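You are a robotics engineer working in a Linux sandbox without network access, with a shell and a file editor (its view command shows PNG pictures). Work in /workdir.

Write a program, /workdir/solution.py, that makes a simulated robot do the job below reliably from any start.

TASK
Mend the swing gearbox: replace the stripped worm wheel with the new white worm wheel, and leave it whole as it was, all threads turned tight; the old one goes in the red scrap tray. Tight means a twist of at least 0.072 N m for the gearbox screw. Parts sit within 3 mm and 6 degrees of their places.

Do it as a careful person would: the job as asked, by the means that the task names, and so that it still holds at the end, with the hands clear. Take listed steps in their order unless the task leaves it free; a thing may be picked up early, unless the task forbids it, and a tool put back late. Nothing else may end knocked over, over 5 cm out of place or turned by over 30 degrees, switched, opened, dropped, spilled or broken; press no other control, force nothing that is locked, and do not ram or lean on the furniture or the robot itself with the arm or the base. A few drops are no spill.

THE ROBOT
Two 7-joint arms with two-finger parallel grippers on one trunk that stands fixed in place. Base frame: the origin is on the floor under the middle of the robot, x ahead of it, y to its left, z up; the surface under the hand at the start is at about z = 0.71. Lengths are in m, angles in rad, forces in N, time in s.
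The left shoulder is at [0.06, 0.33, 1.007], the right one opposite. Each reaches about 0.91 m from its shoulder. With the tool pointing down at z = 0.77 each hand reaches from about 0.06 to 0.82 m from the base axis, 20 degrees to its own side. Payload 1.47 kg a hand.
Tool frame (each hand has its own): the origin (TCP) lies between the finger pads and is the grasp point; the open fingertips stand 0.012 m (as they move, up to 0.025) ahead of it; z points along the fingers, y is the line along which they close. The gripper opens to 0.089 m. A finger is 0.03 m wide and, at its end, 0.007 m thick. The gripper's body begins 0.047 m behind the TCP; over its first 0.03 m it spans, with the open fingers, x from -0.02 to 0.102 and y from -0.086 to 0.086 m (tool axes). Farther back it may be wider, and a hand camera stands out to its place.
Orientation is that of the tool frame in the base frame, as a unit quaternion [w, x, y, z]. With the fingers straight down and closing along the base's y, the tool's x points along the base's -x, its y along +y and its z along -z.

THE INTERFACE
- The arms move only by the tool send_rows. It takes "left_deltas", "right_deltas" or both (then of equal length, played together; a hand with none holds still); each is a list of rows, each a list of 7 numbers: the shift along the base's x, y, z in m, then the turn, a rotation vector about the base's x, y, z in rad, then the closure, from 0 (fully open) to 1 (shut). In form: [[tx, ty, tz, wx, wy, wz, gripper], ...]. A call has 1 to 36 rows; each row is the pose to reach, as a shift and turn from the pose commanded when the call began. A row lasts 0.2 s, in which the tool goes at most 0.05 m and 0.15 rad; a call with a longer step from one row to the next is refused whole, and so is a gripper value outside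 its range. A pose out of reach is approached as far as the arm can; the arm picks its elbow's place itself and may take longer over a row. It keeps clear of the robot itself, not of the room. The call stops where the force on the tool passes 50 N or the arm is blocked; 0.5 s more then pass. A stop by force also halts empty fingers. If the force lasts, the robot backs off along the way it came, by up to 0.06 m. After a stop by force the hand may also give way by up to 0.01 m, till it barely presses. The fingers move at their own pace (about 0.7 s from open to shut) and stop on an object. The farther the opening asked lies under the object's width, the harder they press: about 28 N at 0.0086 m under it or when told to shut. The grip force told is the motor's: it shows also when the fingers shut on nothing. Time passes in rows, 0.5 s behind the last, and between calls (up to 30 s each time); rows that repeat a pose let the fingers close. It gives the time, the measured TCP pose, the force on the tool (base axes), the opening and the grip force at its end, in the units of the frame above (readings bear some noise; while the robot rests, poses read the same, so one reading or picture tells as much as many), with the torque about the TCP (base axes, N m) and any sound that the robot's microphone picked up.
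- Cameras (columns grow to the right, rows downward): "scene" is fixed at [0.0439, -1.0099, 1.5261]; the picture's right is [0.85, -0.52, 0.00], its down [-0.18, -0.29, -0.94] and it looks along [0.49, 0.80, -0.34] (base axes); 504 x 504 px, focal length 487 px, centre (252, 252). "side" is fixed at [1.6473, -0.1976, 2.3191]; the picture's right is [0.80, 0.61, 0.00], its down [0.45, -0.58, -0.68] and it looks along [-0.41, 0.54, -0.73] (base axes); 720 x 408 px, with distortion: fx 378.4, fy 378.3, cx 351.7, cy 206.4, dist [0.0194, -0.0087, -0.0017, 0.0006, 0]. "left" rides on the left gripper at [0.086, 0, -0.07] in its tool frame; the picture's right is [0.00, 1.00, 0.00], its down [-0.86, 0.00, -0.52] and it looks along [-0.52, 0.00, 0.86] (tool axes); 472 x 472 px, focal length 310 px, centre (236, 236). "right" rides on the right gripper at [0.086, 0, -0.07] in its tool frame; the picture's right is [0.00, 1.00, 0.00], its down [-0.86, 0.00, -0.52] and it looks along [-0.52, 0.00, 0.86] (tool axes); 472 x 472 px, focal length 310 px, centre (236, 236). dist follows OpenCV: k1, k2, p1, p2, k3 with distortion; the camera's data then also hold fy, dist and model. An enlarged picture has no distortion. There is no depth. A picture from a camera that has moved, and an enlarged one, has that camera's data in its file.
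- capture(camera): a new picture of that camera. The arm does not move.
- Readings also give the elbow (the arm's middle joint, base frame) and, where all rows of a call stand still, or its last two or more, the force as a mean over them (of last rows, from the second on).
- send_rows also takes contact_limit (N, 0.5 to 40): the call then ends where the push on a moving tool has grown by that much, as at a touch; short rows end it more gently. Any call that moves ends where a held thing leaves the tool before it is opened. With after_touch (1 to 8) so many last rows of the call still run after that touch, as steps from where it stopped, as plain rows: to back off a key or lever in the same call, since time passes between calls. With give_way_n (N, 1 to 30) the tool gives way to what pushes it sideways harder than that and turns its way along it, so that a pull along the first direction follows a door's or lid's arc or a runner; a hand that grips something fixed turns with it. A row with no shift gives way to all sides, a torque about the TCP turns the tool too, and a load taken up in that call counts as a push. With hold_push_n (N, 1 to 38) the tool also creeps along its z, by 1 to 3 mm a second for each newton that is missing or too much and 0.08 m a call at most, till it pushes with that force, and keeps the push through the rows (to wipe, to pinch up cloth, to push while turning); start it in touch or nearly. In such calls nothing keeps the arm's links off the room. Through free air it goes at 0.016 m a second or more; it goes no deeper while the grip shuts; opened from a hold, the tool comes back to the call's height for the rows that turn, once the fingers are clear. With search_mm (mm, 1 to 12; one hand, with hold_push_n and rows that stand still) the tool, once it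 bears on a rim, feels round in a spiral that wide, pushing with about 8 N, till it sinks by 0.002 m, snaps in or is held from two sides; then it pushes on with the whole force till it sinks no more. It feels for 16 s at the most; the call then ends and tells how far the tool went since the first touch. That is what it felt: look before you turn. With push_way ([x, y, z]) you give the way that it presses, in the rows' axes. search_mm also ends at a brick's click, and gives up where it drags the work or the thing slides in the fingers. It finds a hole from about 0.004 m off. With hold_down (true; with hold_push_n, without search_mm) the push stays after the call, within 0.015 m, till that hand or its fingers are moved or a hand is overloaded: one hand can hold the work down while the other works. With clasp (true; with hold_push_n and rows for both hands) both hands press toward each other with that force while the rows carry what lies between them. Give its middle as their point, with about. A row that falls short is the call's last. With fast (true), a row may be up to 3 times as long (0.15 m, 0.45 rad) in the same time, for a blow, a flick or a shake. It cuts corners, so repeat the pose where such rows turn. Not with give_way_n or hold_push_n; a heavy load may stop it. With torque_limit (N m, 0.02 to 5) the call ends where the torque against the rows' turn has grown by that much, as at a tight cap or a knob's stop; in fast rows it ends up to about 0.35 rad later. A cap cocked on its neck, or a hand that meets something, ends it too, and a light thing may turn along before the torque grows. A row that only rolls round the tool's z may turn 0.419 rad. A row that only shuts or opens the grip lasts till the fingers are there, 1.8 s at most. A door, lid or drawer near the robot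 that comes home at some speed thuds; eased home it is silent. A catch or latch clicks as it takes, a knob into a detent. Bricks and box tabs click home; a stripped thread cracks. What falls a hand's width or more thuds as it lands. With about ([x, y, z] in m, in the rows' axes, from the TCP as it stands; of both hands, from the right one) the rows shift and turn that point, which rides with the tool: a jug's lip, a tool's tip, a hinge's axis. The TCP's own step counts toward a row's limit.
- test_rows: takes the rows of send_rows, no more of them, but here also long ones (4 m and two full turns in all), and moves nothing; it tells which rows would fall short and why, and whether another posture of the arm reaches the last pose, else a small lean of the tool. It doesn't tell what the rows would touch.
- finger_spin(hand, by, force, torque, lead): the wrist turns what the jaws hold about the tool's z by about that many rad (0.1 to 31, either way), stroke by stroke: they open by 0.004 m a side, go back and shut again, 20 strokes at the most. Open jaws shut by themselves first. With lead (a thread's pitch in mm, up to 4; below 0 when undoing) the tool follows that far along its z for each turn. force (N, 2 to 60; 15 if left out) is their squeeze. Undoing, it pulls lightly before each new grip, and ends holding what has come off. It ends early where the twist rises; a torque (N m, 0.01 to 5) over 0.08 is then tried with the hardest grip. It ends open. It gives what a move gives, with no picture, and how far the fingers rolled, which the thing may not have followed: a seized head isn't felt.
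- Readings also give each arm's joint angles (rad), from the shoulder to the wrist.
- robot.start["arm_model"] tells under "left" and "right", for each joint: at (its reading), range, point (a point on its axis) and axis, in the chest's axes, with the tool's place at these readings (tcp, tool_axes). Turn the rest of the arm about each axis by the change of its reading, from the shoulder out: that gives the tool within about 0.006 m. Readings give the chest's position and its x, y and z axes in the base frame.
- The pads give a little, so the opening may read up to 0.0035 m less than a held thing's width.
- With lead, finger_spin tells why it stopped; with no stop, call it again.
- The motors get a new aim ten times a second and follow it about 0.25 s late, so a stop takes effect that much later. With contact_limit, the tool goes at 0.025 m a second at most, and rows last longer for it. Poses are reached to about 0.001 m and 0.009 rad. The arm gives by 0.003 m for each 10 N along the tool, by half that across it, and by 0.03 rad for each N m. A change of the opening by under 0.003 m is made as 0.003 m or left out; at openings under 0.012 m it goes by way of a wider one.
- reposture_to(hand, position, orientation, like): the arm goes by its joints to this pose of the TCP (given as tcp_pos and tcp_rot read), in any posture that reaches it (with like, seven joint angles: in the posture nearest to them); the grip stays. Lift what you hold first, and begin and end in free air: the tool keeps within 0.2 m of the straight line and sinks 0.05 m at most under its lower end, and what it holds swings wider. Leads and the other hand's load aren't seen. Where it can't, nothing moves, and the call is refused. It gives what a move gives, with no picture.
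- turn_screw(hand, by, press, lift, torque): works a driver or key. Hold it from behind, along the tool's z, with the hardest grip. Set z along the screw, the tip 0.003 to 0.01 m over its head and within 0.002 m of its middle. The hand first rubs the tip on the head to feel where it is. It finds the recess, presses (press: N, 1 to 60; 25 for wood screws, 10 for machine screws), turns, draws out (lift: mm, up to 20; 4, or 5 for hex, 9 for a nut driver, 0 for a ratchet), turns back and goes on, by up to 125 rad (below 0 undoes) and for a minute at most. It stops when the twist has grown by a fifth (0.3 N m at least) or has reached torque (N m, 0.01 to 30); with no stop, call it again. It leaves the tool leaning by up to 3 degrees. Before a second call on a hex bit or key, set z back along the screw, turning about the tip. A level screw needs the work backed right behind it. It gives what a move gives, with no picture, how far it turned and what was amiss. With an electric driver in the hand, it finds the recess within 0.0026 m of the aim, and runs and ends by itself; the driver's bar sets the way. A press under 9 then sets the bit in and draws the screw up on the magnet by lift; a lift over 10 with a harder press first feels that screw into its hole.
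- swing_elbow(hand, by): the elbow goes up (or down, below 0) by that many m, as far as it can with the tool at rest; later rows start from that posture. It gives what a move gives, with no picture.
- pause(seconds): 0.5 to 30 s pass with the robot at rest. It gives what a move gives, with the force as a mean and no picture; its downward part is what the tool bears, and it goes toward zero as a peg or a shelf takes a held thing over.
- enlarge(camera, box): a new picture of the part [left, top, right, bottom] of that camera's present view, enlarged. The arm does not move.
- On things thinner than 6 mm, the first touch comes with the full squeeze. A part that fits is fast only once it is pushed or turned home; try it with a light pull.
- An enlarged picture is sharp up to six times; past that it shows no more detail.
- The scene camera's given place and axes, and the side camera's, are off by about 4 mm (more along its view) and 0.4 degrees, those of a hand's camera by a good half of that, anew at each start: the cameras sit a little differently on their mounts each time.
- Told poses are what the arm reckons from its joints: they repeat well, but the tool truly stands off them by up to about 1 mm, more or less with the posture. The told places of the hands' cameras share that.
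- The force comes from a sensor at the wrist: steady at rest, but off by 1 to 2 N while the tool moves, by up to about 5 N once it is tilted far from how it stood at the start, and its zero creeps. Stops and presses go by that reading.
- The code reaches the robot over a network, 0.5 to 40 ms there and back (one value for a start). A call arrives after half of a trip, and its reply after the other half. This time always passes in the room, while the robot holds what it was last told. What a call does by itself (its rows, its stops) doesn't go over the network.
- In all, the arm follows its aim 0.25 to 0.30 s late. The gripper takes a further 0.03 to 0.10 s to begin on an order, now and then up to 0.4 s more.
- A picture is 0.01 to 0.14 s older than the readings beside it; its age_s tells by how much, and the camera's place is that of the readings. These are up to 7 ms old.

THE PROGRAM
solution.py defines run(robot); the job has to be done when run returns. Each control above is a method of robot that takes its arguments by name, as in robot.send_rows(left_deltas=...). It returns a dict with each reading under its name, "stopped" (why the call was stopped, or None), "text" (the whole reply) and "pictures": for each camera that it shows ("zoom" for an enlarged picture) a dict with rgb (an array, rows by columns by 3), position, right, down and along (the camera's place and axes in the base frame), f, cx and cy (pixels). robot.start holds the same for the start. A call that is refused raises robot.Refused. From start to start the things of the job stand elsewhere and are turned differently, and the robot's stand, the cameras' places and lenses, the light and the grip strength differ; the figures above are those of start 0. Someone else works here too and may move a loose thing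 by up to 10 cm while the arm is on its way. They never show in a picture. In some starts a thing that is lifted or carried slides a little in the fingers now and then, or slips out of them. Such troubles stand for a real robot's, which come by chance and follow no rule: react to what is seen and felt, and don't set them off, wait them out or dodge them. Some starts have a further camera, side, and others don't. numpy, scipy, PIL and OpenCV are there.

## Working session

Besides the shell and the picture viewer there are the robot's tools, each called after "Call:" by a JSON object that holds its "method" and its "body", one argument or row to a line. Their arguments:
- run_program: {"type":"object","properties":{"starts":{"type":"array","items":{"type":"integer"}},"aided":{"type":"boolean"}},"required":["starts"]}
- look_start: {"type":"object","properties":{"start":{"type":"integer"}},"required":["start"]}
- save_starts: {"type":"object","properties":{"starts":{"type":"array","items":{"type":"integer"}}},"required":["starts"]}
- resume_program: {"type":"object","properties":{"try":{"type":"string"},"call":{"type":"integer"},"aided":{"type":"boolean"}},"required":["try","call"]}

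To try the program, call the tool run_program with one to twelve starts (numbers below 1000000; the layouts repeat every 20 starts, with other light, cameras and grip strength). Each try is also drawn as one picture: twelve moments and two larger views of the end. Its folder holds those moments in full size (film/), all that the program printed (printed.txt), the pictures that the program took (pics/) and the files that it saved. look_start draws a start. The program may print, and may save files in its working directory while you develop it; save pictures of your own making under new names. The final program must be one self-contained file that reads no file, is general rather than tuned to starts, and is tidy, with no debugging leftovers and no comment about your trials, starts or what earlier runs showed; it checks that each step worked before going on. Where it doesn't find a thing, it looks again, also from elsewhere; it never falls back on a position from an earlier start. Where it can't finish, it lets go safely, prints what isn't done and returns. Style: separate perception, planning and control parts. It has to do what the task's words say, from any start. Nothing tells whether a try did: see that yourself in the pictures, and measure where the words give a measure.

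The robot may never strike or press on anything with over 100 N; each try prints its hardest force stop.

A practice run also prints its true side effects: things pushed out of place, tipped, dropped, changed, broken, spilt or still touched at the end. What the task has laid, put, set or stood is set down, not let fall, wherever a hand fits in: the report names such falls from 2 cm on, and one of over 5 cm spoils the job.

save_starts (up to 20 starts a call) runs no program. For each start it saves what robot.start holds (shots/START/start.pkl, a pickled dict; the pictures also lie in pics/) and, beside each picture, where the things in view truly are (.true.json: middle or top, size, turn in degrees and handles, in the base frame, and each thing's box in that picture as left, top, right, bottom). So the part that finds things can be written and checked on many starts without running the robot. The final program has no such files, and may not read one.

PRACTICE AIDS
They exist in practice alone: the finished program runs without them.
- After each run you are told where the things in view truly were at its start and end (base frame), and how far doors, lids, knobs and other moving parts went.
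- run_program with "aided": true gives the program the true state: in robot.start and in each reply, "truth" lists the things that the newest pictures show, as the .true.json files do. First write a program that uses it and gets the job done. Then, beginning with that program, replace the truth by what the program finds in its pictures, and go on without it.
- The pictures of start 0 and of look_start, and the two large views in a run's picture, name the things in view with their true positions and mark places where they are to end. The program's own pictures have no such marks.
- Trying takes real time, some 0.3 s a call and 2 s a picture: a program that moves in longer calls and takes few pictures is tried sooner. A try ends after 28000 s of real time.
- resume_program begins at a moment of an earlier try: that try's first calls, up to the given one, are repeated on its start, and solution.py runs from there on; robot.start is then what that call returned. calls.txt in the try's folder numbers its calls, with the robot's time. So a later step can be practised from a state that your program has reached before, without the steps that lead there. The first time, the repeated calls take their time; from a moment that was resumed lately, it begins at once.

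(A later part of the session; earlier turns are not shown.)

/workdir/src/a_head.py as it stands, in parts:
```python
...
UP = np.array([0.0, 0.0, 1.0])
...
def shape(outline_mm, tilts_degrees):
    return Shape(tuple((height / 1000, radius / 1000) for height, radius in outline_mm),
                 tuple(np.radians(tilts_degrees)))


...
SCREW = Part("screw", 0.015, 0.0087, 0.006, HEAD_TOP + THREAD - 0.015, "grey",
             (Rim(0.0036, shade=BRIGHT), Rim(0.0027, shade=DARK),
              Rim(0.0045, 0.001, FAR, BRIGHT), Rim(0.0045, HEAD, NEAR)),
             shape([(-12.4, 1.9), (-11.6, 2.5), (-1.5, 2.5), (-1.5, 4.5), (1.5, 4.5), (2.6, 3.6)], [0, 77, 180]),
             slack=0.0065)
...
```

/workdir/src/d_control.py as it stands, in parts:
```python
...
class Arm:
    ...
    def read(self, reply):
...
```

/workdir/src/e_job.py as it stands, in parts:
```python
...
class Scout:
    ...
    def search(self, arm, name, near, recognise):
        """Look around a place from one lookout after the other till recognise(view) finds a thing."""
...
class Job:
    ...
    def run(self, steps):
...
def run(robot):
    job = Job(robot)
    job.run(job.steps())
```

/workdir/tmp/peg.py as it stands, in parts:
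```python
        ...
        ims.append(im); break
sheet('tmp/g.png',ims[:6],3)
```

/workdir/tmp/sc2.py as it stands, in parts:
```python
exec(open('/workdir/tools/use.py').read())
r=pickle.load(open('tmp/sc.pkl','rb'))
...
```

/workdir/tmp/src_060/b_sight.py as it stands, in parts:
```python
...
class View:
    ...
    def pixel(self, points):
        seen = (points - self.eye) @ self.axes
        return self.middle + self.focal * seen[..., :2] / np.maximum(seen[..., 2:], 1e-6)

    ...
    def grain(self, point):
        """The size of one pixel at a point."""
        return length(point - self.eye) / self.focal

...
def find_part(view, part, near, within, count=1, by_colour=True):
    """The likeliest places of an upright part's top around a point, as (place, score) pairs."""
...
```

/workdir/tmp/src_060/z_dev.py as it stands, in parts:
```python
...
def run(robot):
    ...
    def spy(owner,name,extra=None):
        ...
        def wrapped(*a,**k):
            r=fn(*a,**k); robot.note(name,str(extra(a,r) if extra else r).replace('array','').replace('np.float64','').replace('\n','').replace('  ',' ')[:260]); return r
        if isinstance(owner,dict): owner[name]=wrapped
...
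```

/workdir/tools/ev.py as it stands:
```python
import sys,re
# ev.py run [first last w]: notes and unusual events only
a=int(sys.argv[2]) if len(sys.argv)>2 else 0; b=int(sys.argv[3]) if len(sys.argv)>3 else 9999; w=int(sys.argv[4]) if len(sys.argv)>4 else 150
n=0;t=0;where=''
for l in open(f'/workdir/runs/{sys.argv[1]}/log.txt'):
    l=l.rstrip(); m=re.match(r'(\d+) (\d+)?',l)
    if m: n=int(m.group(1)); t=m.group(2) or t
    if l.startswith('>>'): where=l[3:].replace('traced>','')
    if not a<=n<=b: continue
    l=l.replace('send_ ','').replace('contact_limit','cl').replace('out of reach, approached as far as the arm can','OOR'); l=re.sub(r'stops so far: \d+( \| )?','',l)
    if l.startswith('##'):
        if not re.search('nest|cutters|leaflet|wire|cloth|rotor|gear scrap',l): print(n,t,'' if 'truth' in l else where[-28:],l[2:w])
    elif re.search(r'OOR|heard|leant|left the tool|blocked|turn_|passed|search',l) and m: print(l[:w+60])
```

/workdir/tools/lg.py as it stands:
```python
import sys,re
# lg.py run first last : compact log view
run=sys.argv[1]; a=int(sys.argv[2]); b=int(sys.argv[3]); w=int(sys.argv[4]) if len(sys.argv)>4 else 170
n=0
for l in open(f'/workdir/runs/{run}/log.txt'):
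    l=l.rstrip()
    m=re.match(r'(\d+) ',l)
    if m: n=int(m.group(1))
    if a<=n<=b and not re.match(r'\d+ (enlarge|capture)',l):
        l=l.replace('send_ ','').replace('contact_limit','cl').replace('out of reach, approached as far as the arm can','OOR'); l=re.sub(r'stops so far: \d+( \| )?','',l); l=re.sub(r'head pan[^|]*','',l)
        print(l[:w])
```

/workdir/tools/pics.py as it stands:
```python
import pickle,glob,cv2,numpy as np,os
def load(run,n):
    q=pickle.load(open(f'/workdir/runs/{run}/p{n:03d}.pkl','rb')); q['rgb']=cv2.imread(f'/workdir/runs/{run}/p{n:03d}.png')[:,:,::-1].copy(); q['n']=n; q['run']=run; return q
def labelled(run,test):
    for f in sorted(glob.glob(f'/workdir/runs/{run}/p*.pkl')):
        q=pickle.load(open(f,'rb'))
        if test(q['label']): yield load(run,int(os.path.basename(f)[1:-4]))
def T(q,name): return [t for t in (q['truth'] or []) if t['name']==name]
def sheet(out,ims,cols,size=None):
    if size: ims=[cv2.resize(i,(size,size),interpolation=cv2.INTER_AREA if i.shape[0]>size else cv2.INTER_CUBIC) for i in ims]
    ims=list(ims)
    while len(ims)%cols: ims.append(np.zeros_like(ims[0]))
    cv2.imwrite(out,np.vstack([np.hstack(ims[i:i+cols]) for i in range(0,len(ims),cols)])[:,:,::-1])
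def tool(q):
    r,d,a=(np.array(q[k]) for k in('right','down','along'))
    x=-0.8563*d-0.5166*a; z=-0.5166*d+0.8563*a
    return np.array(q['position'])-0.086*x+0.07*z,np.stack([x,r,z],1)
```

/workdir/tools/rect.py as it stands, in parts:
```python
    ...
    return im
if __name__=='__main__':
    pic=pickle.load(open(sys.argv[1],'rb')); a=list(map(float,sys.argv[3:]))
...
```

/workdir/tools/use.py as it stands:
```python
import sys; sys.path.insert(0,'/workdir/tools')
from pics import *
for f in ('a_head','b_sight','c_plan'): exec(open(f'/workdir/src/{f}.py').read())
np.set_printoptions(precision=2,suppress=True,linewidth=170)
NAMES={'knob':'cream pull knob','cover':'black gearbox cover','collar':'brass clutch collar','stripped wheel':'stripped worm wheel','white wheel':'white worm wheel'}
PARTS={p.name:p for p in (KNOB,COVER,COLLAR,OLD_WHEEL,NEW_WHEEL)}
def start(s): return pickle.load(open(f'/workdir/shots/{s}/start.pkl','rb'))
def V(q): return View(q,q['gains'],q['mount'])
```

```bash
cd /workdir && cat > tmp/fv.py <<'E'
exec(open('/workdir/tools/use.py').read())
import sys
def best(run,a,b,xy,k=2):
    out=[]
    for n in range(a,b):
        if not os.path.exists(f'runs/{run}/p{n:03d}.pkl'): continue
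        q=load(run,n); v=V(q); p=v.pixel(np.array(xy)); s=q['rgb'].shape[0]
        if np.all(p>0.15*s) and np.all(p<0.85*s): out.append((v.grain(np.array(xy)),n,q,p))
    out.sort(key=lambda t:t[:2]); ims=[]
    for g,n,q,p in out[:k]:
        im=q['rgb']; cv2.circle(im,tuple(map(int,p)),int(0.014/g),(0,255,0),1); im=cv2.resize(im,(300,300)); cv2.putText(im,f'{run[-3:]} {n}',(3,15),0,0.5,(255,255,0),1); ims.append(im)
    return ims
if __name__=='__main__':
    ims=best('061_start340',490,700,[0.476,-0.366,0.725])+best('061_start354',466,700,[0.475,-0.37,0.725])+best('061_start343',962,1100,[0.572,-0.369,0.721])+best('061_start343',110,300,[0.48,-0.055,0.815])
    sheet('tmp/g.png',ims,4)
E
python3 tmp/fv.py; python3 tools/ev.py 061_start342 1500 2200 120 | grep "board\|TROUBLE\|driver\|find_pattern\|truth screws" | cut -c1-170 | awk '{k=$0; sub(/^[0-9]+ [0-9]+/,"",k); if(k!=p) print; p=k}' | head -60
```

```text
1508 1995   truth screws [0.497, -0.071, 0.773] 0 [0.498, -0.011, 0.773] 0 [0.559, -0.072, 0.773] 0
1508 1995 ct>sight_gearbox>sight[knob]  find_pattern [ 0.5282 -0.0418] 1.5534 sc [1.11 1.12 1.15] off [0.1 0.1 0. ]
1529 2063   truth screws [0.496, -0.071, 0.773] 0 [0.498, -0.011, 0.777] 0 [0.558, -0.072, 0.773] 0
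1529 2063 ct>sight_gearbox>sight[knob]  find_pattern [ 0.5273 -0.0419] 1.5503 sc [1.15 1.14 1.18] off [0. 0. 0.]
1557 2112   truth screws [0.496, -0.071, 0.773] 0 [0.558, -0.072, 0.773] 0
1557 2112 ct>sight_gearbox>sight[knob]  find_pattern [ 0.5275 -0.0417] 1.5455 sc [0.43 1.14 1.19] off [1. 0. 0.]
1559 2116   truth screws [0.496, -0.071, 0.773] 0
1559 2116 ole>inspect_rack>sight[knob]  find_pattern [ 0.66  -0.2903] -1.5694 sc [0.54 2.21 2.14] off [2.4 0.1 0.1]
1561 2119 ole>inspect_rack>sight[knob]  find_pattern [ 0.6599 -0.2902] -1.5764 sc [0.55 2.13 2.11] off [1.8 0.1 0.1]
1563 2122   truth screws [0.496, -0.071, 0.773] 0 [0.612, -0.168, 0.721] 77
1571 2146   truth screws [0.496, -0.071, 0.773] 0
1575 2153   truth screws [0.496, -0.071, 0.773] 0 [0.558, -0.072, 0.773] 0 [0.612, -0.168, 0.721] 77
1606 2207   truth screws [0.458, -0.304, 0.713] 77 [0.496, -0.071, 0.773] 0 [0.558, -0.072, 0.773] 0
1646 2275   truth screws [0.496, -0.07, 0.773] 0 [0.497, -0.01, 0.778] 0 [0.558, -0.072, 0.773] 0
1646 2275 ct>sight_gearbox>sight[knob]  find_pattern [ 0.5272 -0.0417] 1.5452 sc [1.1 1.11 1.16] off [0.1 0.1 0.2]
1648 2277 ct>sight_gearbox>sight[knob]  find_pattern [ 0.5272 -0.0417] 1.5462 sc [1.11 1.13 1.15] off [0. 0. 0.]
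1662 2302   truth screws [0.495, -0.07, 0.773] 0 [0.557, -0.072, 0.773] 0 [0.662, -0.241, 0.855] 0
1662 2302 ark>inspect_rack>sight[knob]  find_pattern [ 0.6599 -0.2903] -1.5669 sc [2.16 2.08 2.1 ] off [0.1 0.1 0.2]
1666 2313   truth screws [0.495, -0.07, 0.773] 0 [0.557, -0.072, 0.773] 0 [0.66, -0.267, 0.733] 0
1791 2468 rk>insert>feel_in>rise[knob]  TROUBLE a screw does not go into its hole
1792 2468   truth gear board [0.619, -0.242, 0.721] -90.0 0
1792 2468   truth blue screwdriver [0.571, -0.242, 0.733] -90.0 0
1792 2468   truth screws [0.495, -0.07, 0.773] 0 [0.557, -0.072, 0.773] 0 [0.664, -0.259, 0.888] 0
1797 2472   truth screws [0.495, -0.07, 0.773] 0 [0.557, -0.072, 0.773] 0 [0.662, -0.239, 0.858] 0
1797 2472 ark>inspect_rack>sight[knob]  find_pattern [ 0.6637 -0.2924] -1.5630 sc [2.15 2.11 2.1 ] off [0. 0. 0.]
1801 2483   truth screws [0.495, -0.07, 0.773] 0 [0.557, -0.072, 0.773] 0 [0.664, -0.269, 0.733] 0
1924 2636 rk>insert>feel_in>rise[knob]  TROUBLE a screw does not go into its hole
1925 2636   truth gear board [0.621, -0.245, 0.721] -90.0 0
1925 2636   truth blue screwdriver [0.573, -0.245, 0.733] -90.0 0
1925 2636   truth screws [0.495, -0.07, 0.773] 0 [0.557, -0.072, 0.773] 0 [0.667, -0.262, 0.889] 0
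1928 2637   truth screws [0.495, -0.07, 0.773] 0 [0.557, -0.072, 0.773] 0 [0.662, -0.24, 0.858] 0
1928 2637 ark>inspect_rack>sight[knob]  find_pattern [ 0.6664 -0.2949] -1.5669 sc [2.18 2.11 2.07] off [0. 0.1 0. ]
1932 2648   truth screws [0.495, -0.07, 0.773] 0 [0.557, -0.072, 0.773] 0 [0.667, -0.272, 0.733] 0
2055 2802 rk>insert>feel_in>rise[knob]  TROUBLE a screw does not go into its hole
2056 2802   truth gear board [0.625, -0.248, 0.721] -90.0 0
2056 2802   truth blue screwdriver [0.576, -0.248, 0.733] -90.0 0
2056 2802   truth screws [0.495, -0.07, 0.773] 0 [0.557, -0.072, 0.773] 0 [0.67, -0.265, 0.887] 0
2057 2802   truth screws [0.495, -0.07, 0.773] 0 [0.557, -0.072, 0.773] 0 [0.67, -0.265, 0.888] 0
2065 2816   truth screws [0.495, -0.07, 0.773] 0 [0.557, -0.072, 0.773] 0 [0.661, -0.24, 0.856] 0
2065 2816 ark>inspect_rack>sight[knob]  find_pattern [ 0.6691 -0.2982] -1.5669 sc [2.15 2.13 2.12] off [0. 0.1 0. ]
2069 2826   truth screws [0.495, -0.07, 0.773] 0 [0.557, -0.072, 0.773] 0 [0.669, -0.275, 0.733] 0
2075 2837   truth screws [0.495, -0.07, 0.773] 0 [0.557, -0.072, 0.773] 0 [0.67, -0.267, 0.725] 0
2075 2837 ct>sight_gearbox>sight[knob]  find_pattern [ 0.527 -0.0414] 1.5462 sc [1.74 1.11 1.19] off [0. 0. 0.]
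2096 2904   truth screws [0.495, -0.07, 0.777] 0 [0.557, -0.072, 0.773] 0 [0.67, -0.267, 0.725] 0
2096 2904 ct>sight_gearbox>sight[knob]  find_pattern [ 0.527 -0.0418] 1.5442 sc [1.75 1.27 1.18] off [0.1 0. 0.1]
2123 2951   truth screws [0.557, -0.072, 0.773] 0 [0.625, -0.245, 0.726] 0 [0.67, -0.267, 0.725] 0
2123 2951 ct>sight_gearbox>sight[knob]  find_pattern [ 0.5265 -0.0417] 1.5442 sc [1.74 0.19 1.19] off [0.1 0.3 0.1]
2125 2955 ole>inspect_rack>sight[knob]  find_pattern [ 0.6697 -0.2986] -1.5708 sc [1.15 0.53 2.14] off [0.3 0.8 0.4]
2127 2958 ole>inspect_rack>sight[knob]  find_pattern [ 0.6693 -0.2986] -1.5708 sc [1.08 0.52 2.1 ] off [0.4 0.7 0.4]
2137 2973   truth screws [0.625, -0.245, 0.726] 0 [0.67, -0.267, 0.725] 0
2156 3006 ng>raise_elbow>arrange[knob]  TROUBLE there is no room to turn a fallen part over
2157 3006   truth screws [0.625, -0.245, 0.725] 0 [0.669, -0.267, 0.755] 1
2178 3044   truth screws [0.392, -0.029, 0.718] 0 [0.557, -0.072, 0.773] 0 [0.625, -0.245, 0.725] 0
2178 3044 ct>sight_gearbox>sight[knob]  find_pattern [ 0.5267 -0.0416] 1.5420 sc [1.27 0.39 1.16] off [0.2 2.9 0.2]
2180 3048   truth screws [0.392, -0.029, 0.718] 0 [0.625, -0.245, 0.725] 0
2180 3048 ole>inspect_rack>sight[knob]  find_pattern [ 0.6692 -0.2984] -1.5613 sc [0.53 0.53 2.15] off [1.8 0.8 0.2]
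2182 3051 ole>inspect_rack>sight[knob]  find_pattern [ 0.6696 -0.2983] -1.5819 sc [0.51 0.52 2.06] off [1.4 0.4 0.1]
2184 3054 ole>inspect_rack>sight[knob]  find_pattern [ 0.6688 -0.2983] -1.5413 sc [0.51 0.56 2.1 ] off [1.4 0.7 0.1]
2186 3057 ole>inspect_rack>sight[knob]  find_pattern [ 0.6693 -0.2982] -1.5635 sc [0.47 0.48 2.2 ] off [2. 0.8 0.1]
2186 3057 ole>inspect_rack>sight[knob]  TROUBLE the screw rack is not to be seen
```

View /workdir/tmp/g.png

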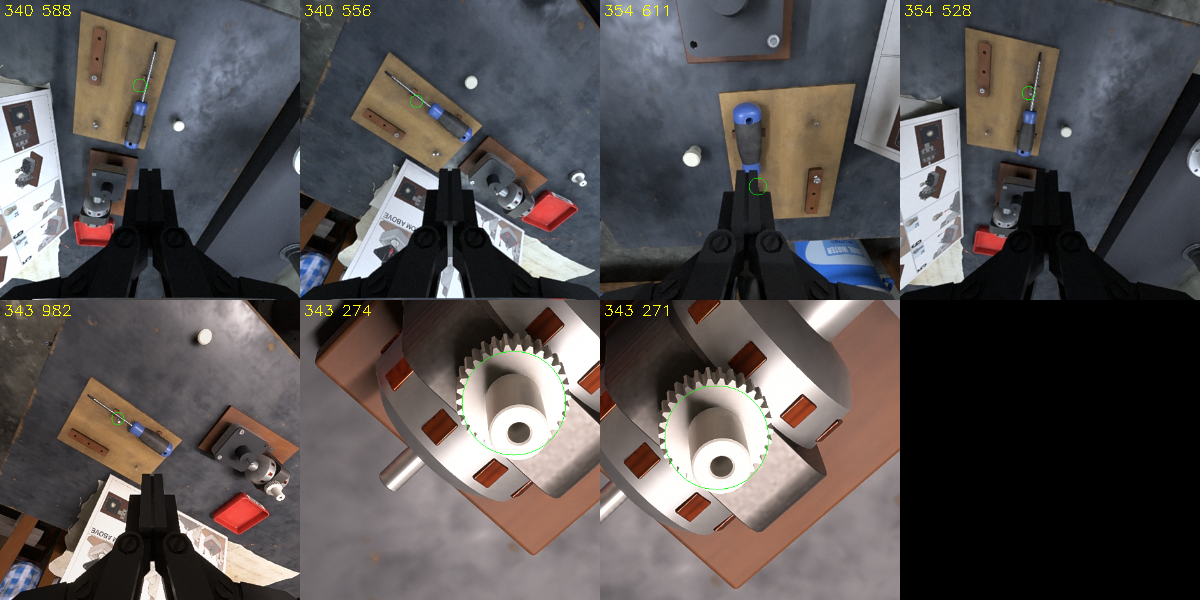

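```bash
cd /workdir && python3 tools/lg.py 061_start342 1649 1690 150 | grep -v "^>>\|pattern" | sed 's/stopped in row/r/; s/(right hand)//; s/ J [-0-9. ]* n=/ n=/'; python3 tools/lg.py 061_start342 2066 2073 150 | grep -v "^>>\|pattern" | sed 's/stopped in row/r/; s/(right hand)//; s/ J [-0-9. ]* n=/ n=/'
```

```text
1649 2280 r 0.4962 -0.0117 0.862 h-0.795 F -0.6 -0.7 0.6 Tz -0.03 o 0.0148 n=10
1650 2283 r 0.4968 -0.0112 0.8179 h-0.792 F -0.7 -0.3 0.3 Tz -0.02 o 0.0148 n=2 cl=8
1651 2285 r 0.4968 -0.0113 0.8016 h-0.792 F -0.9 -0.9 0.9 Tz -0.03 o 0.0152 n=8 cl=3 r 8 : touch
1652 2286 r 0.4967 -0.011 0.8037 h-0.792 F -1.0 -0.8 0.5 Tz -0.03 o 0.0148 n=1
1653 2290 r 0.4974 -0.0115 0.8051 h2.883 F 0.5 -1.2 0.8 Tz -0.03 o 0.0092 n=16
1654 2291 r 0.4972 -0.0113 0.8054 h2.881 F 1.3 -1.6 1.3 Tz -0.03 o 0.0092 n=1
1655 2292 r 0.4971 -0.0112 0.8059 h2.881 F 0.7 -1.0 -0.1 Tz -0.02 o 0.0092 n=1
1656 2293 r 0.4971 -0.0111 0.8062 h2.881 F -0.1 -0.9 -0.2 Tz -0.03 o 0.0092 n=1
1657 2293 r 0.4972 -0.0113 0.8074 h2.881 F -0.4 -0.7 0.3 Tz -0.04 o 0.0092 n=1
1658 2294 r 0.497 -0.0111 0.8084 h2.881 F -0.8 -0.8 0.3 Tz -0.04 o 0.0092 n=1
1659 2295 r 0.4971 -0.0112 0.8084 h2.881 F -0.8 -0.8 0.2 Tz -0.03 o 0.0092 n=1
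1660 2296 r 0.4972 -0.0111 0.8095 h2.881 F -0.8 -0.9 0.3 Tz -0.01 o 0.0092 n=1
1661 2302 r 0.6616 -0.2396 0.8798 h-1.574 F -0.8 -0.9 0.3 Tz -0.03 o 0.0092 n=30
## truth screws [0.495, -0.07, 0.773] 0 [0.557, -0.072, 0.773] 0 [0.662, -0.241, 0.855] 0
1663 2304 r 0.6596 -0.2667 0.8795 h-1.574 F -0.7 -1.0 0.7 Tz -0.04 o 0.0092 n=6
1664 2309 r 0.6597 -0.2666 0.7735 h-1.574 F -0.7 -1.1 0.4 Tz -0.02 o 0.0088 n=3 cl=8
1665 2313 r 0.66 -0.2664 0.7539 h-1.574 F -0.7 -0.9 0.8 Tz -0.04 o 0.0088 n=15 cl=2 r 15 : touch
## truth screws [0.495, -0.07, 0.773] 0 [0.557, -0.072, 0.773] 0 [0.66, -0.267, 0.733] 0
## find_part [(([ 0.66 , -0.2673, 0.74 ]), 1.2850737571716309)]
1667 2314 r 0.6601 -0.258 0.7574 h-1.574 F -0.5 -1.1 0.5 Tz -0.03 o 0.0088 n=3
1668 2316 r 0.6601 -0.2583 0.7534 h-1.576 F -0.6 -1.0 0.5 Tz -0.03 o 0.0088 n=10 cl=2 r 5 : touch
1669 2317 r 0.6608 -0.258 0.7553 h-1.576 F -0.7 -1.3 0.3 Tz -0.03 o 0.0088 n=3
1670 2319 r 0.661 -0.2581 0.7497 h-1.576 F -0.5 -0.9 0.6 Tz -0.03 o 0.0088 n=8 cl=2 r 6 : touch
1671 2320 r 0.6614 -0.2582 0.7516 h-1.576 F -1.6 -0.6 0.8 Tz -0.04 o 0.0088 n=3
1672 2321 r 0.6616 -0.2585 0.7496 h-1.576 F -0.7 -0.6 0.9 Tz -0.03 o 0.0088 n=6 cl=2 r 4 : touch
1673 2322 r 0.6617 -0.2577 0.7508 h-1.576 F -1.3 -0.9 0.6 Tz -0.03 o 0.0088 n=3
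1674 2324 r 0.6615 -0.2575 0.7499 h-1.576 F -0.6 -0.9 0.8 Tz -0.03 o 0.0088 n=6 cl=2 r 4 : touch
1675 2325 r 0.6601 -0.2578 0.7508 h-1.576 F -0.7 -1.2 0.5 Tz -0.05 o 0.0088 n=3
1676 2326 r 0.6606 -0.2577 0.7498 h-1.576 F -0.8 -0.7 0.4 Tz -0.05 o 0.0088 n=6 cl=2 r 4 : touch
1677 2327 r 0.6598 -0.2586 0.7518 h-1.576 F -0.5 -0.8 0.6 Tz -0.04 o 0.0088 n=3
1678 2329 r 0.6597 -0.2586 0.7498 h-1.576 F -0.6 -1.3 0.7 Tz -0.03 o 0.0088 n=6 cl=2 r 3 : touch
1679 2330 r 0.6606 -0.2588 0.7511 h-1.576 F -1.0 0.1 0.6 Tz -0.03 o 0.0088 n=3
1680 2331 r 0.6602 -0.2593 0.7499 h-1.576 F -0.3 -0.8 0.7 Tz -0.04 o 0.0088 n=6 cl=2 r 4 : touch
1681 2332 r 0.6616 -0.2593 0.7517 h-1.576 F -0.6 -1.2 0.6 Tz -0.03 o 0.0088 n=3
1682 2334 r 0.6615 -0.2591 0.7498 h-1.576 F -0.7 -1.1 0.9 Tz -0.04 o 0.0088 n=6 cl=2 r 4 : touch
1683 2335 r 0.6621 -0.2582 0.7509 h-1.576 F -1.0 -1.1 0.5 Tz -0.04 o 0.0088 n=3
1684 2336 r 0.6626 -0.2588 0.7499 h-1.576 F -0.8 -1.1 0.4 Tz -0.03 o 0.0088 n=6 cl=2 r 4 : touch
1685 2337 r 0.6621 -0.2574 0.751 h-1.576 F -0.4 -1.1 0.4 Tz -0.05 o 0.0088 n=3
1686 2338 r 0.6621 -0.2574 0.7497 h-1.576 F -0.6 -1.1 0.7 Tz -0.03 o 0.0088 n=6 cl=2 r 3 : touch
1687 2340 r 0.6613 -0.257 0.7518 h-1.578 F -0.6 -1.9 0.8 Tz -0.04 o 0.0088 n=3
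1688 2341 r 0.662 -0.2566 0.7497 h-1.576 F 0.2 -1.5 0.8 Tz -0.04 o 0.0088 n=6 cl=2 r 4 : touch
1689 2343 r 0.6607 -0.2553 0.751 h-1.576 F 0.2 -2.1 0.7 Tz -0.02 o 0.0088 n=3
1690 2344 r 0.6606 -0.2551 0.7498 h-1.576 F -0.3 -1.4 0.6 Tz -0.01 o 0.0088 n=6 cl=2 r 3 : touch
2066 2818 r 0.6687 -0.2748 0.8796 h-1.574 F -0.4 -0.7 1.3 Tz -0.04 o 0.0088 n=6
2067 2822 r 0.6687 -0.2749 0.774 h-1.574 F 0.1 -0.8 1.2 Tz -0.03 o 0.0088 n=3 cl=8
2068 2826 r 0.6694 -0.2745 0.7573 h-1.574 F -0.3 -1.0 1.3 Tz -0.03 o 0.0088 n=15 cl=2 r 14 : touch
## truth screws [0.495, -0.07, 0.773] 0 [0.557, -0.072, 0.773] 0 [0.669, -0.275, 0.733] 0
## find_part [(([ 0.6694, -0.2756, 0.74 ]), 1.2848739624023438)]
2070 2827 r 0.669 -0.2663 0.7604 h-1.574 F -0.2 -1.4 1.1 Tz -0.04 o 0.0088 n=3
2071 2830 r 0.6698 -0.2662 0.7503 h-1.574 F -0.1 -1.2 1.5 Tz -0.04 o 0.0088 n=10 cl=2 r 10 : touch
## feel_down (np.True_, (0.0))
2072 2831 r 0.6698 -0.2663 0.7503 h-1.574 F -0.2 -1.2 1.3 Tz -0.04 o 0.0148 n=3
2073 2833 r 0.6689 -0.2664 0.9082 h-1.576 F -0.4 -0.9 1.0 Tz -0.04 o 0.0148 n=4
```

```bash
cd /workdir && cat > tmp/fd.py <<'E'
import glob,re,collections,numpy as np
res=collections.defaultdict(list)
for f in sorted(glob.glob('runs/0[4-9]*/log.txt')):
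    where='';cnt=0
    for l in open(f):
        if l.startswith('>>'):
            where=l[3:].strip()
            if 'feel_down>touch' in where: cnt+=1
        if l.startswith('## feel_down'):
            k='rack' if 'park>insert' in where else 'gear' if 'put_in>insert' in where else 'retr' if 'retrieve' in where else re.search(r'\[(.*)\]',where).group(1) if '[' in where else '?'
            res[k].append((float(re.findall(r'[-\d.]+\d',l)[-1]),cnt,'True' in l,f[5:-8])); cnt=0
for k,v in res.items():
    a=np.array([x[0] for x in v if x[2]]); c=np.array([x[1] for x in v])
    print(k,len(v),'fail',[(x[0],x[3]) for x in v if not x[2]],'\n   rest',np.percentile(a,[0,5,25,50,75,95,99,100]).round(1),'tries',np.percentile(c,[50,75,90,95,99,100]), [(x[1],x[3]) for x in v if x[1]>8 and x[2]])
E
python3 tmp/fd.py
```

```text
rack 162 fail [(6.9, '041_start174'), (6.9, '041_start174'), (7.2, '041_start174'), (6.9, '041_start174'), (7.0, '041_start174'), (7.1, '041_start174'), (7.1, '041_start174'), (7.0, '041_start174'), (7.0, '041_start174'), (7.1, '041_start174'), (7.0, '041_start174'), (6.9, '041_start174'), (7.0, '041_start174'), (7.1, '041_start174'), (7.1, '041_start174'), (7.0, '041_start174'), (6.8, '041_start174'), (6.5, '041_start174'), (2.8, '061_start342'), (2.8, '061_start342'), (3.3, '061_start342')] 
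   rest [-0.7 -0.3 -0.1  0.   0.1  0.2  0.3  0.3] tries [ 1.  1. 19. 19. 61. 62.] [(15, '041_start178')]
white wheel 29 fail [] 
   rest [-0.5 -0.3 -0.1  0.   0.2  0.3  1.3  1.7] tries [ 1.    1.    5.2   7.8  25.56 32.  ] [(9, '049_start301'), (32, '060_start325')]
collar 29 fail [] 
   rest [-0.4 -0.2 -0.1  0.   0.1  0.2  0.3  0.3] tries [1.   1.   2.4  4.   4.72 5.  ] []
cover 58 fail [] 
   rest [-0.8 -0.5 -0.1  0.1  0.2  0.5  0.8  0.9] tries [ 1.    1.    4.    5.   10.44 15.  ] [(15, '053_start304')]
retr 31 fail [(4.2, '054_start308')] 
   rest [-2.8 -2.5 -2.4 -2.2 -2.   0.7  1.   1. ] tries [ 1.  1.  1.  1. 43. 61.] []
gear 90 fail [] 
   rest [-1.4 -0.2  0.   0.2  0.3  0.5  0.9  1. ] tries [ 1.    4.    6.    7.55 17.11 18.  ] [(10, '042_start174'), (18, '042_start206'), (17, '049_start318'), (9, '053_start302')]
knob 22 fail [(11.4, '053_start315')] 
   rest [-0.8 -0.5 -0.3 -0.2  0.1  2.   2.3  2.4] tries [ 5.    5.    6.9  12.7  17.74 19.  ] [(13, '049_start318')]
```

```bash
cd /workdir && cat > tmp/sc3.py <<'E'
exec(open('/workdir/tools/use.py').read())
import collections
seen={}
for f in sorted(glob.glob('runs/0[3-9]*/p*.pkl')):
    if not os.path.exists(os.path.dirname(f)+'/log.txt'): continue
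    q=pickle.load(open(f,'rb'))
    if 'examine[screw' not in q['label'] or not q['truth']: continue
    run=f.split('/')[1]; n=int(os.path.basename(f)[1:-4]); q=load(run,n); v=V(q)
    for t in T(q,'gearbox screw'):
        c=np.array(t['centre']); p=v.pixel(c)/q['rgb'].shape[0]
        if np.all(abs(p-0.5)<0.25) and c[2]<0.76:
            k=(run,round(c[0],2),round(c[1],2))
            if len(seen.setdefault(k,[t['tilt'],c[2]]))<4:
                top=c+0.0075*UP
                if t['tilt']>60 and t['tilt']<100: top=c+0.012*UP
                seen[k].append(round(find_part(v,SCREW,top,0.01,by_colour=False)[0][1],2))
for k,x in sorted(seen.items(),key=lambda kv:kv[1][:2]):
    if x[0]!=77: print(k[0][:3],k[0][-3:],x,end='; ')
print(); print(sorted(max(x[2:]) for x in seen.values() if x[0]==77))
E
python3 tmp/sc3.py | sed 's/np.float64//g'
```

```text
041 178 [0, (0.718), 0.96, 1.14]; 041 178 [0, (0.718), 0.89, 1.29]; 060 322 [0, (0.718), 1.1, 1.25]; 061 345 [0, (0.718), 1.11, 1.37]; 061 351 [0, (0.718), 1.36, 1.26]; 061 351 [0, (0.718), 1.21, 1.31]; 061 351 [0, (0.718), 1.06, 1.32]; 049 313 [0, (0.725), 1.36]; 053 305 [0, (0.725), 0.97, 1.12]; 060 325 [0, (0.725), 1.2, 1.27]; 061 342 [0, (0.725), 1.3, 1.38]; 061 345 [0, (0.725), 1.29, 1.08]; 061 345 [0, (0.725), 1.37, 1.35]; 061 348 [0, (0.725), 1.32, 1.32]; 061 354 [0, (0.725), 1.33, 1.36]; 061 356 [0, (0.725), 1.31, 1.35]; 061 356 [0, (0.725), 0.96, 1.13]; 061 342 [0, (0.726), 0.91, 1.12]; 041 172 [0, (0.733), 1.23, 1.26]; 060 334 [0, (0.733), 1.3, 1.34]; 060 334 [0, (0.733), 1.26, 1.23]; 060 331 [26, (0.725), 0.85, 0.85]; 060 331 [27, (0.725), 0.84, 0.78]; 041 171 [180, (0.717), 0.91, 0.83]; 061 340 [180, (0.725), 0.85, 0.74]; 061 340 [180, (0.725), 0.87, 0.77]; 
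[0.28, 0.28, 0.29, 0.3, 0.31, 0.32, 0.33, 0.34, 0.34, 0.34, 0.34, 0.35, 0.36, 0.36, 0.36, 0.37, 0.37, 0.37, 0.37, 0.38, 0.39, 0.39, 0.39, 0.39, 0.4, 0.4, 0.4, 0.4, 0.4, 0.4, 0.41, 0.41, 0.41, 0.41, 0.41, 0.42, 0.42, 0.42, 0.42, 0.42, 0.42, 0.43, 0.43, 0.43, 0.43, 0.44, 0.44, 0.44, 0.44, 0.45, 0.45, 0.45, 0.45, 0.46, 0.47, 0.49, 0.49, 0.53]
```

```bash
cd /workdir && for r in "340 478 545" "354 455 520" "343 952 1003"; do set -- $r; echo == $1; python3 tools/lg.py 061_start$1 $2 $3 140 | grep "truth screws\|TROUBLE\|cl=2\|left the\|heard\|let_fall\|find_lying" | grep -v "score=0.[0-6]" | sed 's/Lying(middle=//; s/tilt=//; s/direction=//; s/ J [-0-9. ]* n=/ n=/; s/\[[-0-9., ]*0.77[0-9]\] 0//g' | uniq | grep -v "^## truth screws *$" | head -22; done
```

```text
== 340
>> experiment>let_fall[knob]
479 871 r 0.5264 -0.3112 0.8994 h2.507 F -0.1 0.4 -0.6 Tz 0.02 o 0.06 n=3 heard: thud
>> experiment>let_fall>grip>stay[knob]
## truth screws  [0.546, -0.263, 0.721] 77 [0.56, -0.359, 0.725] 0
## find_lying ([ 0.5419, -0.2674, 0.723 ]), (1.3439035240356338), (4.151753167749353), score=1.3248374462127686)
## find_lying ([ 0.5435, -0.2674, 0.723 ]), (1.3439035240356338), (4.151753167749353), score=1.1896183490753174)
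523 954 r 0.5303 -0.2639 0.7435 h-0.012 F -0.1 0.1 -0.2 Tz 0.02 o 0.024 n=14 cl=2 stopped in row 14 (right hand): tou
## TROUBLE the fingers do not get at the fallen screw
## truth screws [0.548, -0.258, 0.721] 77
## truth screws  [0.548, -0.258, 0.721] 77
## truth screws [0.548, -0.258, 0.721] 77 [0.56, -0.36, 0.725] 0
## truth screws [0.548, -0.258, 0.721] 77
== 354
455 833 r 0.5107 -0.3056 0.8993 h2.526 F 0.5 0.1 0.0 Tz 0.01 o 0.0595 n=3 heard: thud
>> experiment>let_fall>grip>stay[knob]
## truth screws [0.471, -0.37, 0.725] 180  [0.56, -0.358, 0.725] 0
## truth screws  [0.56, -0.358, 0.725] 0
## find_lying ([ 0.524 , -0.1355, 0.7224]), (0.0), (-0.07407407407407408), score=0.7522032260894775)
## truth screws [0.471, -0.37, 0.725] 180 [0.56, -0.358, 0.725] 0
## find_lying ([ 0.6128, -0.3067, 0.715 ]), (1.3439035240356338), (4.611930129259331), score=0.9137112498283386)
## find_lying ([ 0.4677, -0.254 , 0.7126]), (3.141592653589793), (0.1111111111111111), score=0.710016131401062)
== 343
>> experiment>let_fall[knob]
953 1299 r 0.5871 -0.3072 0.8995 h2.507 F -0.4 1.2 -0.1 Tz 0.0 o 0.0597 n=3 heard: thud
>> experiment>let_fall>grip>stay[knob]
## truth screws   [0.572, -0.369, 0.721] 77
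## find_lying ([ 0.6536, -0.2223, 0.723 ]), (1.3439035240356338), (3.9772202425499206), score=0.8352368474006653
## find_lying ([ 0.5134, -0.137 , 0.729 ]), (1.3439035240356338), (4.363323129985824), score=0.8476605415344238)
## find_lying ([ 0.5108, -0.1427, 0.7364]), (0.0), (-0.1111111111111111), score=0.7830662727355957)
## find_lying ([ 0.5209, -0.1325, 0.715 ]), (1.3439035240356338), (4.849884868547085), score=0.7578626275062561)
997 1382 r 0.5337 -0.1267 0.7359 h0.116 F -0.3 0.9 -0.5 Tz -0.01 o 0.024 n=14 cl=2
## TROUBLE the fingers do not get at the fallen screw
```

```bash
cd /workdir && python3 tools/lg.py 061_start340 523 575 150 | grep "find_lying\|oddm\| o 0.0[0-9]* .*n=3$" | sed 's/Lying(middle=//; s/tilt=//; s/direction=//; s/ J [-0-9. ]* n=/ n=/' | sed -E 's/([0-9]\.[0-9]{3})[0-9]+/\1/g' | head -24; cat > tmp/t.py <<'E'
exec(open('/workdir/tmp/fv.py').read().split("if __name__")[0])
ims=best('061_start340',490,523,[0.546,-0.263,0.721])+best('061_start340',530,600,[0.548,-0.258,0.721])+best('061_start343',962,1000,[0.5209,-0.1325,0.715])+best('061_start340',1240,2006,[0.476,-0.366,0.725])
sheet('tmp/g.png',ims,4)
E
python3 tmp/t.py; grep -n "def find_part" -B32 -A16 src/b_sight.py; grep -n "^class Driver" -A40 src/b_sight.py
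```

```text
525 956 r 0.530 -0.263 0.744 h-0.012 F 0.2 0.5 0.7 Tz 0.03 o 0.004 n=3
526 958 r 0.530 -0.263 0.744 h-0.012 F -0.2 0.1 -0.5 Tz 0.02 o 0.024 n=3
529 959 l 0.329 0.449 0.999 h0.421 F -0.3 0.2 0.0 Tz 0.0 o 0.0 n=3
530 960 r 0.530 -0.263 0.744 h-0.012 F -0.1 0.2 -0.5 Tz 0.02 o 0.024 n=3
## find_lying ([ 0.548, -0.262, 0.723 ]), (1.343), (4.712), score=1.115)
## find_lying ([ 0.439, -0.336, 0.723 ]), (1.343), (4.749), score=0.477)
## find_oddments [([ 0.569, -0.357, 0.714]), ([ 0.552, -0.258, 0.714]), ([ 0.565, -0.137, 0.714]), ([ 0.461, -0.305, 0.714]), ([ 0.560, -
## find_lying ([ 0.546, -0.262, 0.723 ]), (1.343), (4.712), score=1.077)
## find_lying ([ 0.560, -0.161, 0.722]), (0.0), (0.0), score=0.654)
## find_lying ([ 0.604 , -0.218, 0.715 ]), (1.343), (0.560), score=0.635)
## find_lying ([ 0.587, -0.119, 0.715 ]), (1.343), (4.188), score=0.666)
## find_lying ([ 0.592, -0.143, 0.715 ]), (1.343), (5.098), score=0.665)
## find_lying ([ 0.600, -0.221, 0.723 ]), (1.343), (1.708), score=0.560)
## find_lying ([ 0.568, -0.218, 0.723 ]), (1.343), (2.406), score=0.621)
## find_lying ([ 0.739, -0.320, 0.712]), (3.141), (-0.074), score=0.884)
## find_lying ([ 0.746, -0.320, 0.715 ]), (1.343), (3.279), score=0.368)
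## find_lying ([ 0.575, -0.109, 0.715 ]), (1.343), (1.533), score=0.296)
135-    """Which pixels of an image from a view have a part's colour, or are too bright to tell."""
136-    return colour_mask(image, part.colour) | (image[..., 0] > 250 * view.gains[0])
137-
138-
139-def edge_field(view, grid, z):
140-    """The slopes of the picture on a level plane, scaled so that a clear edge is above 1 in any light."""
141-    image, covered = view.from_above(grid, z)
142-    along_x, along_y = np.gradient(blur(image, 1.2), axis=(0, 1))
143-    slope = (along_x + 1j * along_y) * covered[..., None]
144-    energy = np.mean(np.abs(slope) ** 2, axis=2)
145-    contrast = blur(energy, 2.5) + 3 * np.median(energy[covered] if covered.any() else 0) + 2e-6
146-    return slope / np.sqrt(contrast)[..., None]
147-
148-
149-def rim_scores(view, grid, rims, top):
150-    """For each cell, how well the picture's edges follow the rims of a thing that stands there."""
151-    away = bearing(grid.centre - view.eye[:2])
152-    total = 0
153-    for rim in rims:
154-        slope = edge_field(view, grid, top - rim.drop)
155-        cells = rim.radius / grid.step
156-        rows, columns = np.mgrid[-int(cells) - 3:int(cells) + 4, -int(cells) - 3:int(cells) + 4]
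157-        angle = np.arctan2(columns, rows)
158-        ring = np.exp(-(np.hypot(rows, columns) - cells) ** 2) * (rim.arc * np.cos(angle - away) >= 0)
159-        ring /= ring.sum()
160-        if rim.shade == EITHER:
161-            total += correlate(np.mean(slope ** 2, axis=2), ring * np.exp(2j * angle))
162-        else:
163-            total += correlate(np.mean(slope * np.abs(slope), axis=2), -rim.shade * ring * np.exp(1j * angle))
164-    return total / len(rims)
165-
166-
167:def find_part(view, part, near, within, count=1, by_colour=True):
168-    """The likeliest places of an upright part's top around a point, as (place, score) pairs."""
169-    grid = Grid(near, within + part.width / 2 + 0.003, max(0.8 * view.grain(near), 0.00018))
170-    scores = rim_scores(view, grid, part.rims, near[2])
171-    if by_colour:
172-        image = view.from_above(grid, near[2])[0]
173-        scores = scores * np.minimum(1, 1.6 * blur(tinted(view, image, part), part.width / 4 / grid.step))
174-    return [(at(xy, near[2]), score) for xy, score in grid.peaks(scores, near[:2], within, count, part.width)]
175-
176-
177-@dataclass
178-class Lying:
179-    """A part as it has come to rest: its middle, its axis's tilt, and where its top end points."""
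180-    middle: np.ndarray
181-    tilt: float
182-    direction: float
183-    score: float = 0.0
326:class Driver:
327-    """The screwdriver as it lies, by the middles of the two blue ends of its handle."""
328-    cap: np.ndarray
329-    neck: np.ndarray
330-
331-    def __post_init__(self):
332-        self.misfit = abs(length(self.neck - self.cap) - 0.081)
333-        self.way = (self.neck - self.cap) / length(self.neck - self.cap)
334-        self.butt, self.direction = self.point(0)[:2], bearing(self.way)
335-        self.slope = np.arcsin(-self.way[2]) * (abs(self.way[2]) > 0.25)
336-
337-    def point(self, along):
338-        return (self.cap + self.neck) / 2 + (along - 0.053) * self.way
339-
340-    def cradled(self):
341-        """The driver at the same place, but at just the height that it has in its cradle."""
342-        return Driver(at(self.cap, DRIVER_AXIS), at(self.neck, DRIVER_AXIS))
343-
344-    def lies_like(self, other):
345-        return length(self.butt - other.butt) < 0.018 and abs(wrap(self.direction - other.direction)) < 0.13
346-
347-
348-def find_handles(view, near, within):
349-    """The pairs of blue patches that may be the driver's handle, taken to lie flat, the likeliest first."""
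350-    blue = patches(view, Grid(near, within + 0.1, 0.0007), DRIVER_AXIS, "blue", 1.5e-4, 3e-3)
351-    found = []
352-    for cap, neck in permutations(blue, 2):
353-        span = neck.mean(axis=0) - cap.mean(axis=0)
354-        if 0.035 < length(span) < 0.15 and np.std(neck @ span) > np.std(cap @ span):
355-            found.append(Driver(at(cap.mean(axis=0), DRIVER_AXIS), at(neck.mean(axis=0), DRIVER_AXIS)))
356-    return sorted(found, key=lambda driver: driver.misfit)[:3]
357-
358-
359-def find_driver(views, near):
360-    """The screwdriver on which two views agree, or None; one that is propped up has an end on the bench."""
361-    def hovering(driver):
362-        return abs(min(driver.point(0.2)[2], driver.cap[2] - 0.015) - TABLE)
363-
364-    for one, other in product(*(find_handles(view, near, 0.1) for view in views)):
365-        for ends in permutations((other.cap, other.neck)):
366-            seen = Driver(*(crossing(list(zip(views, end))) for end in zip((one.cap, one.neck), ends)))
```

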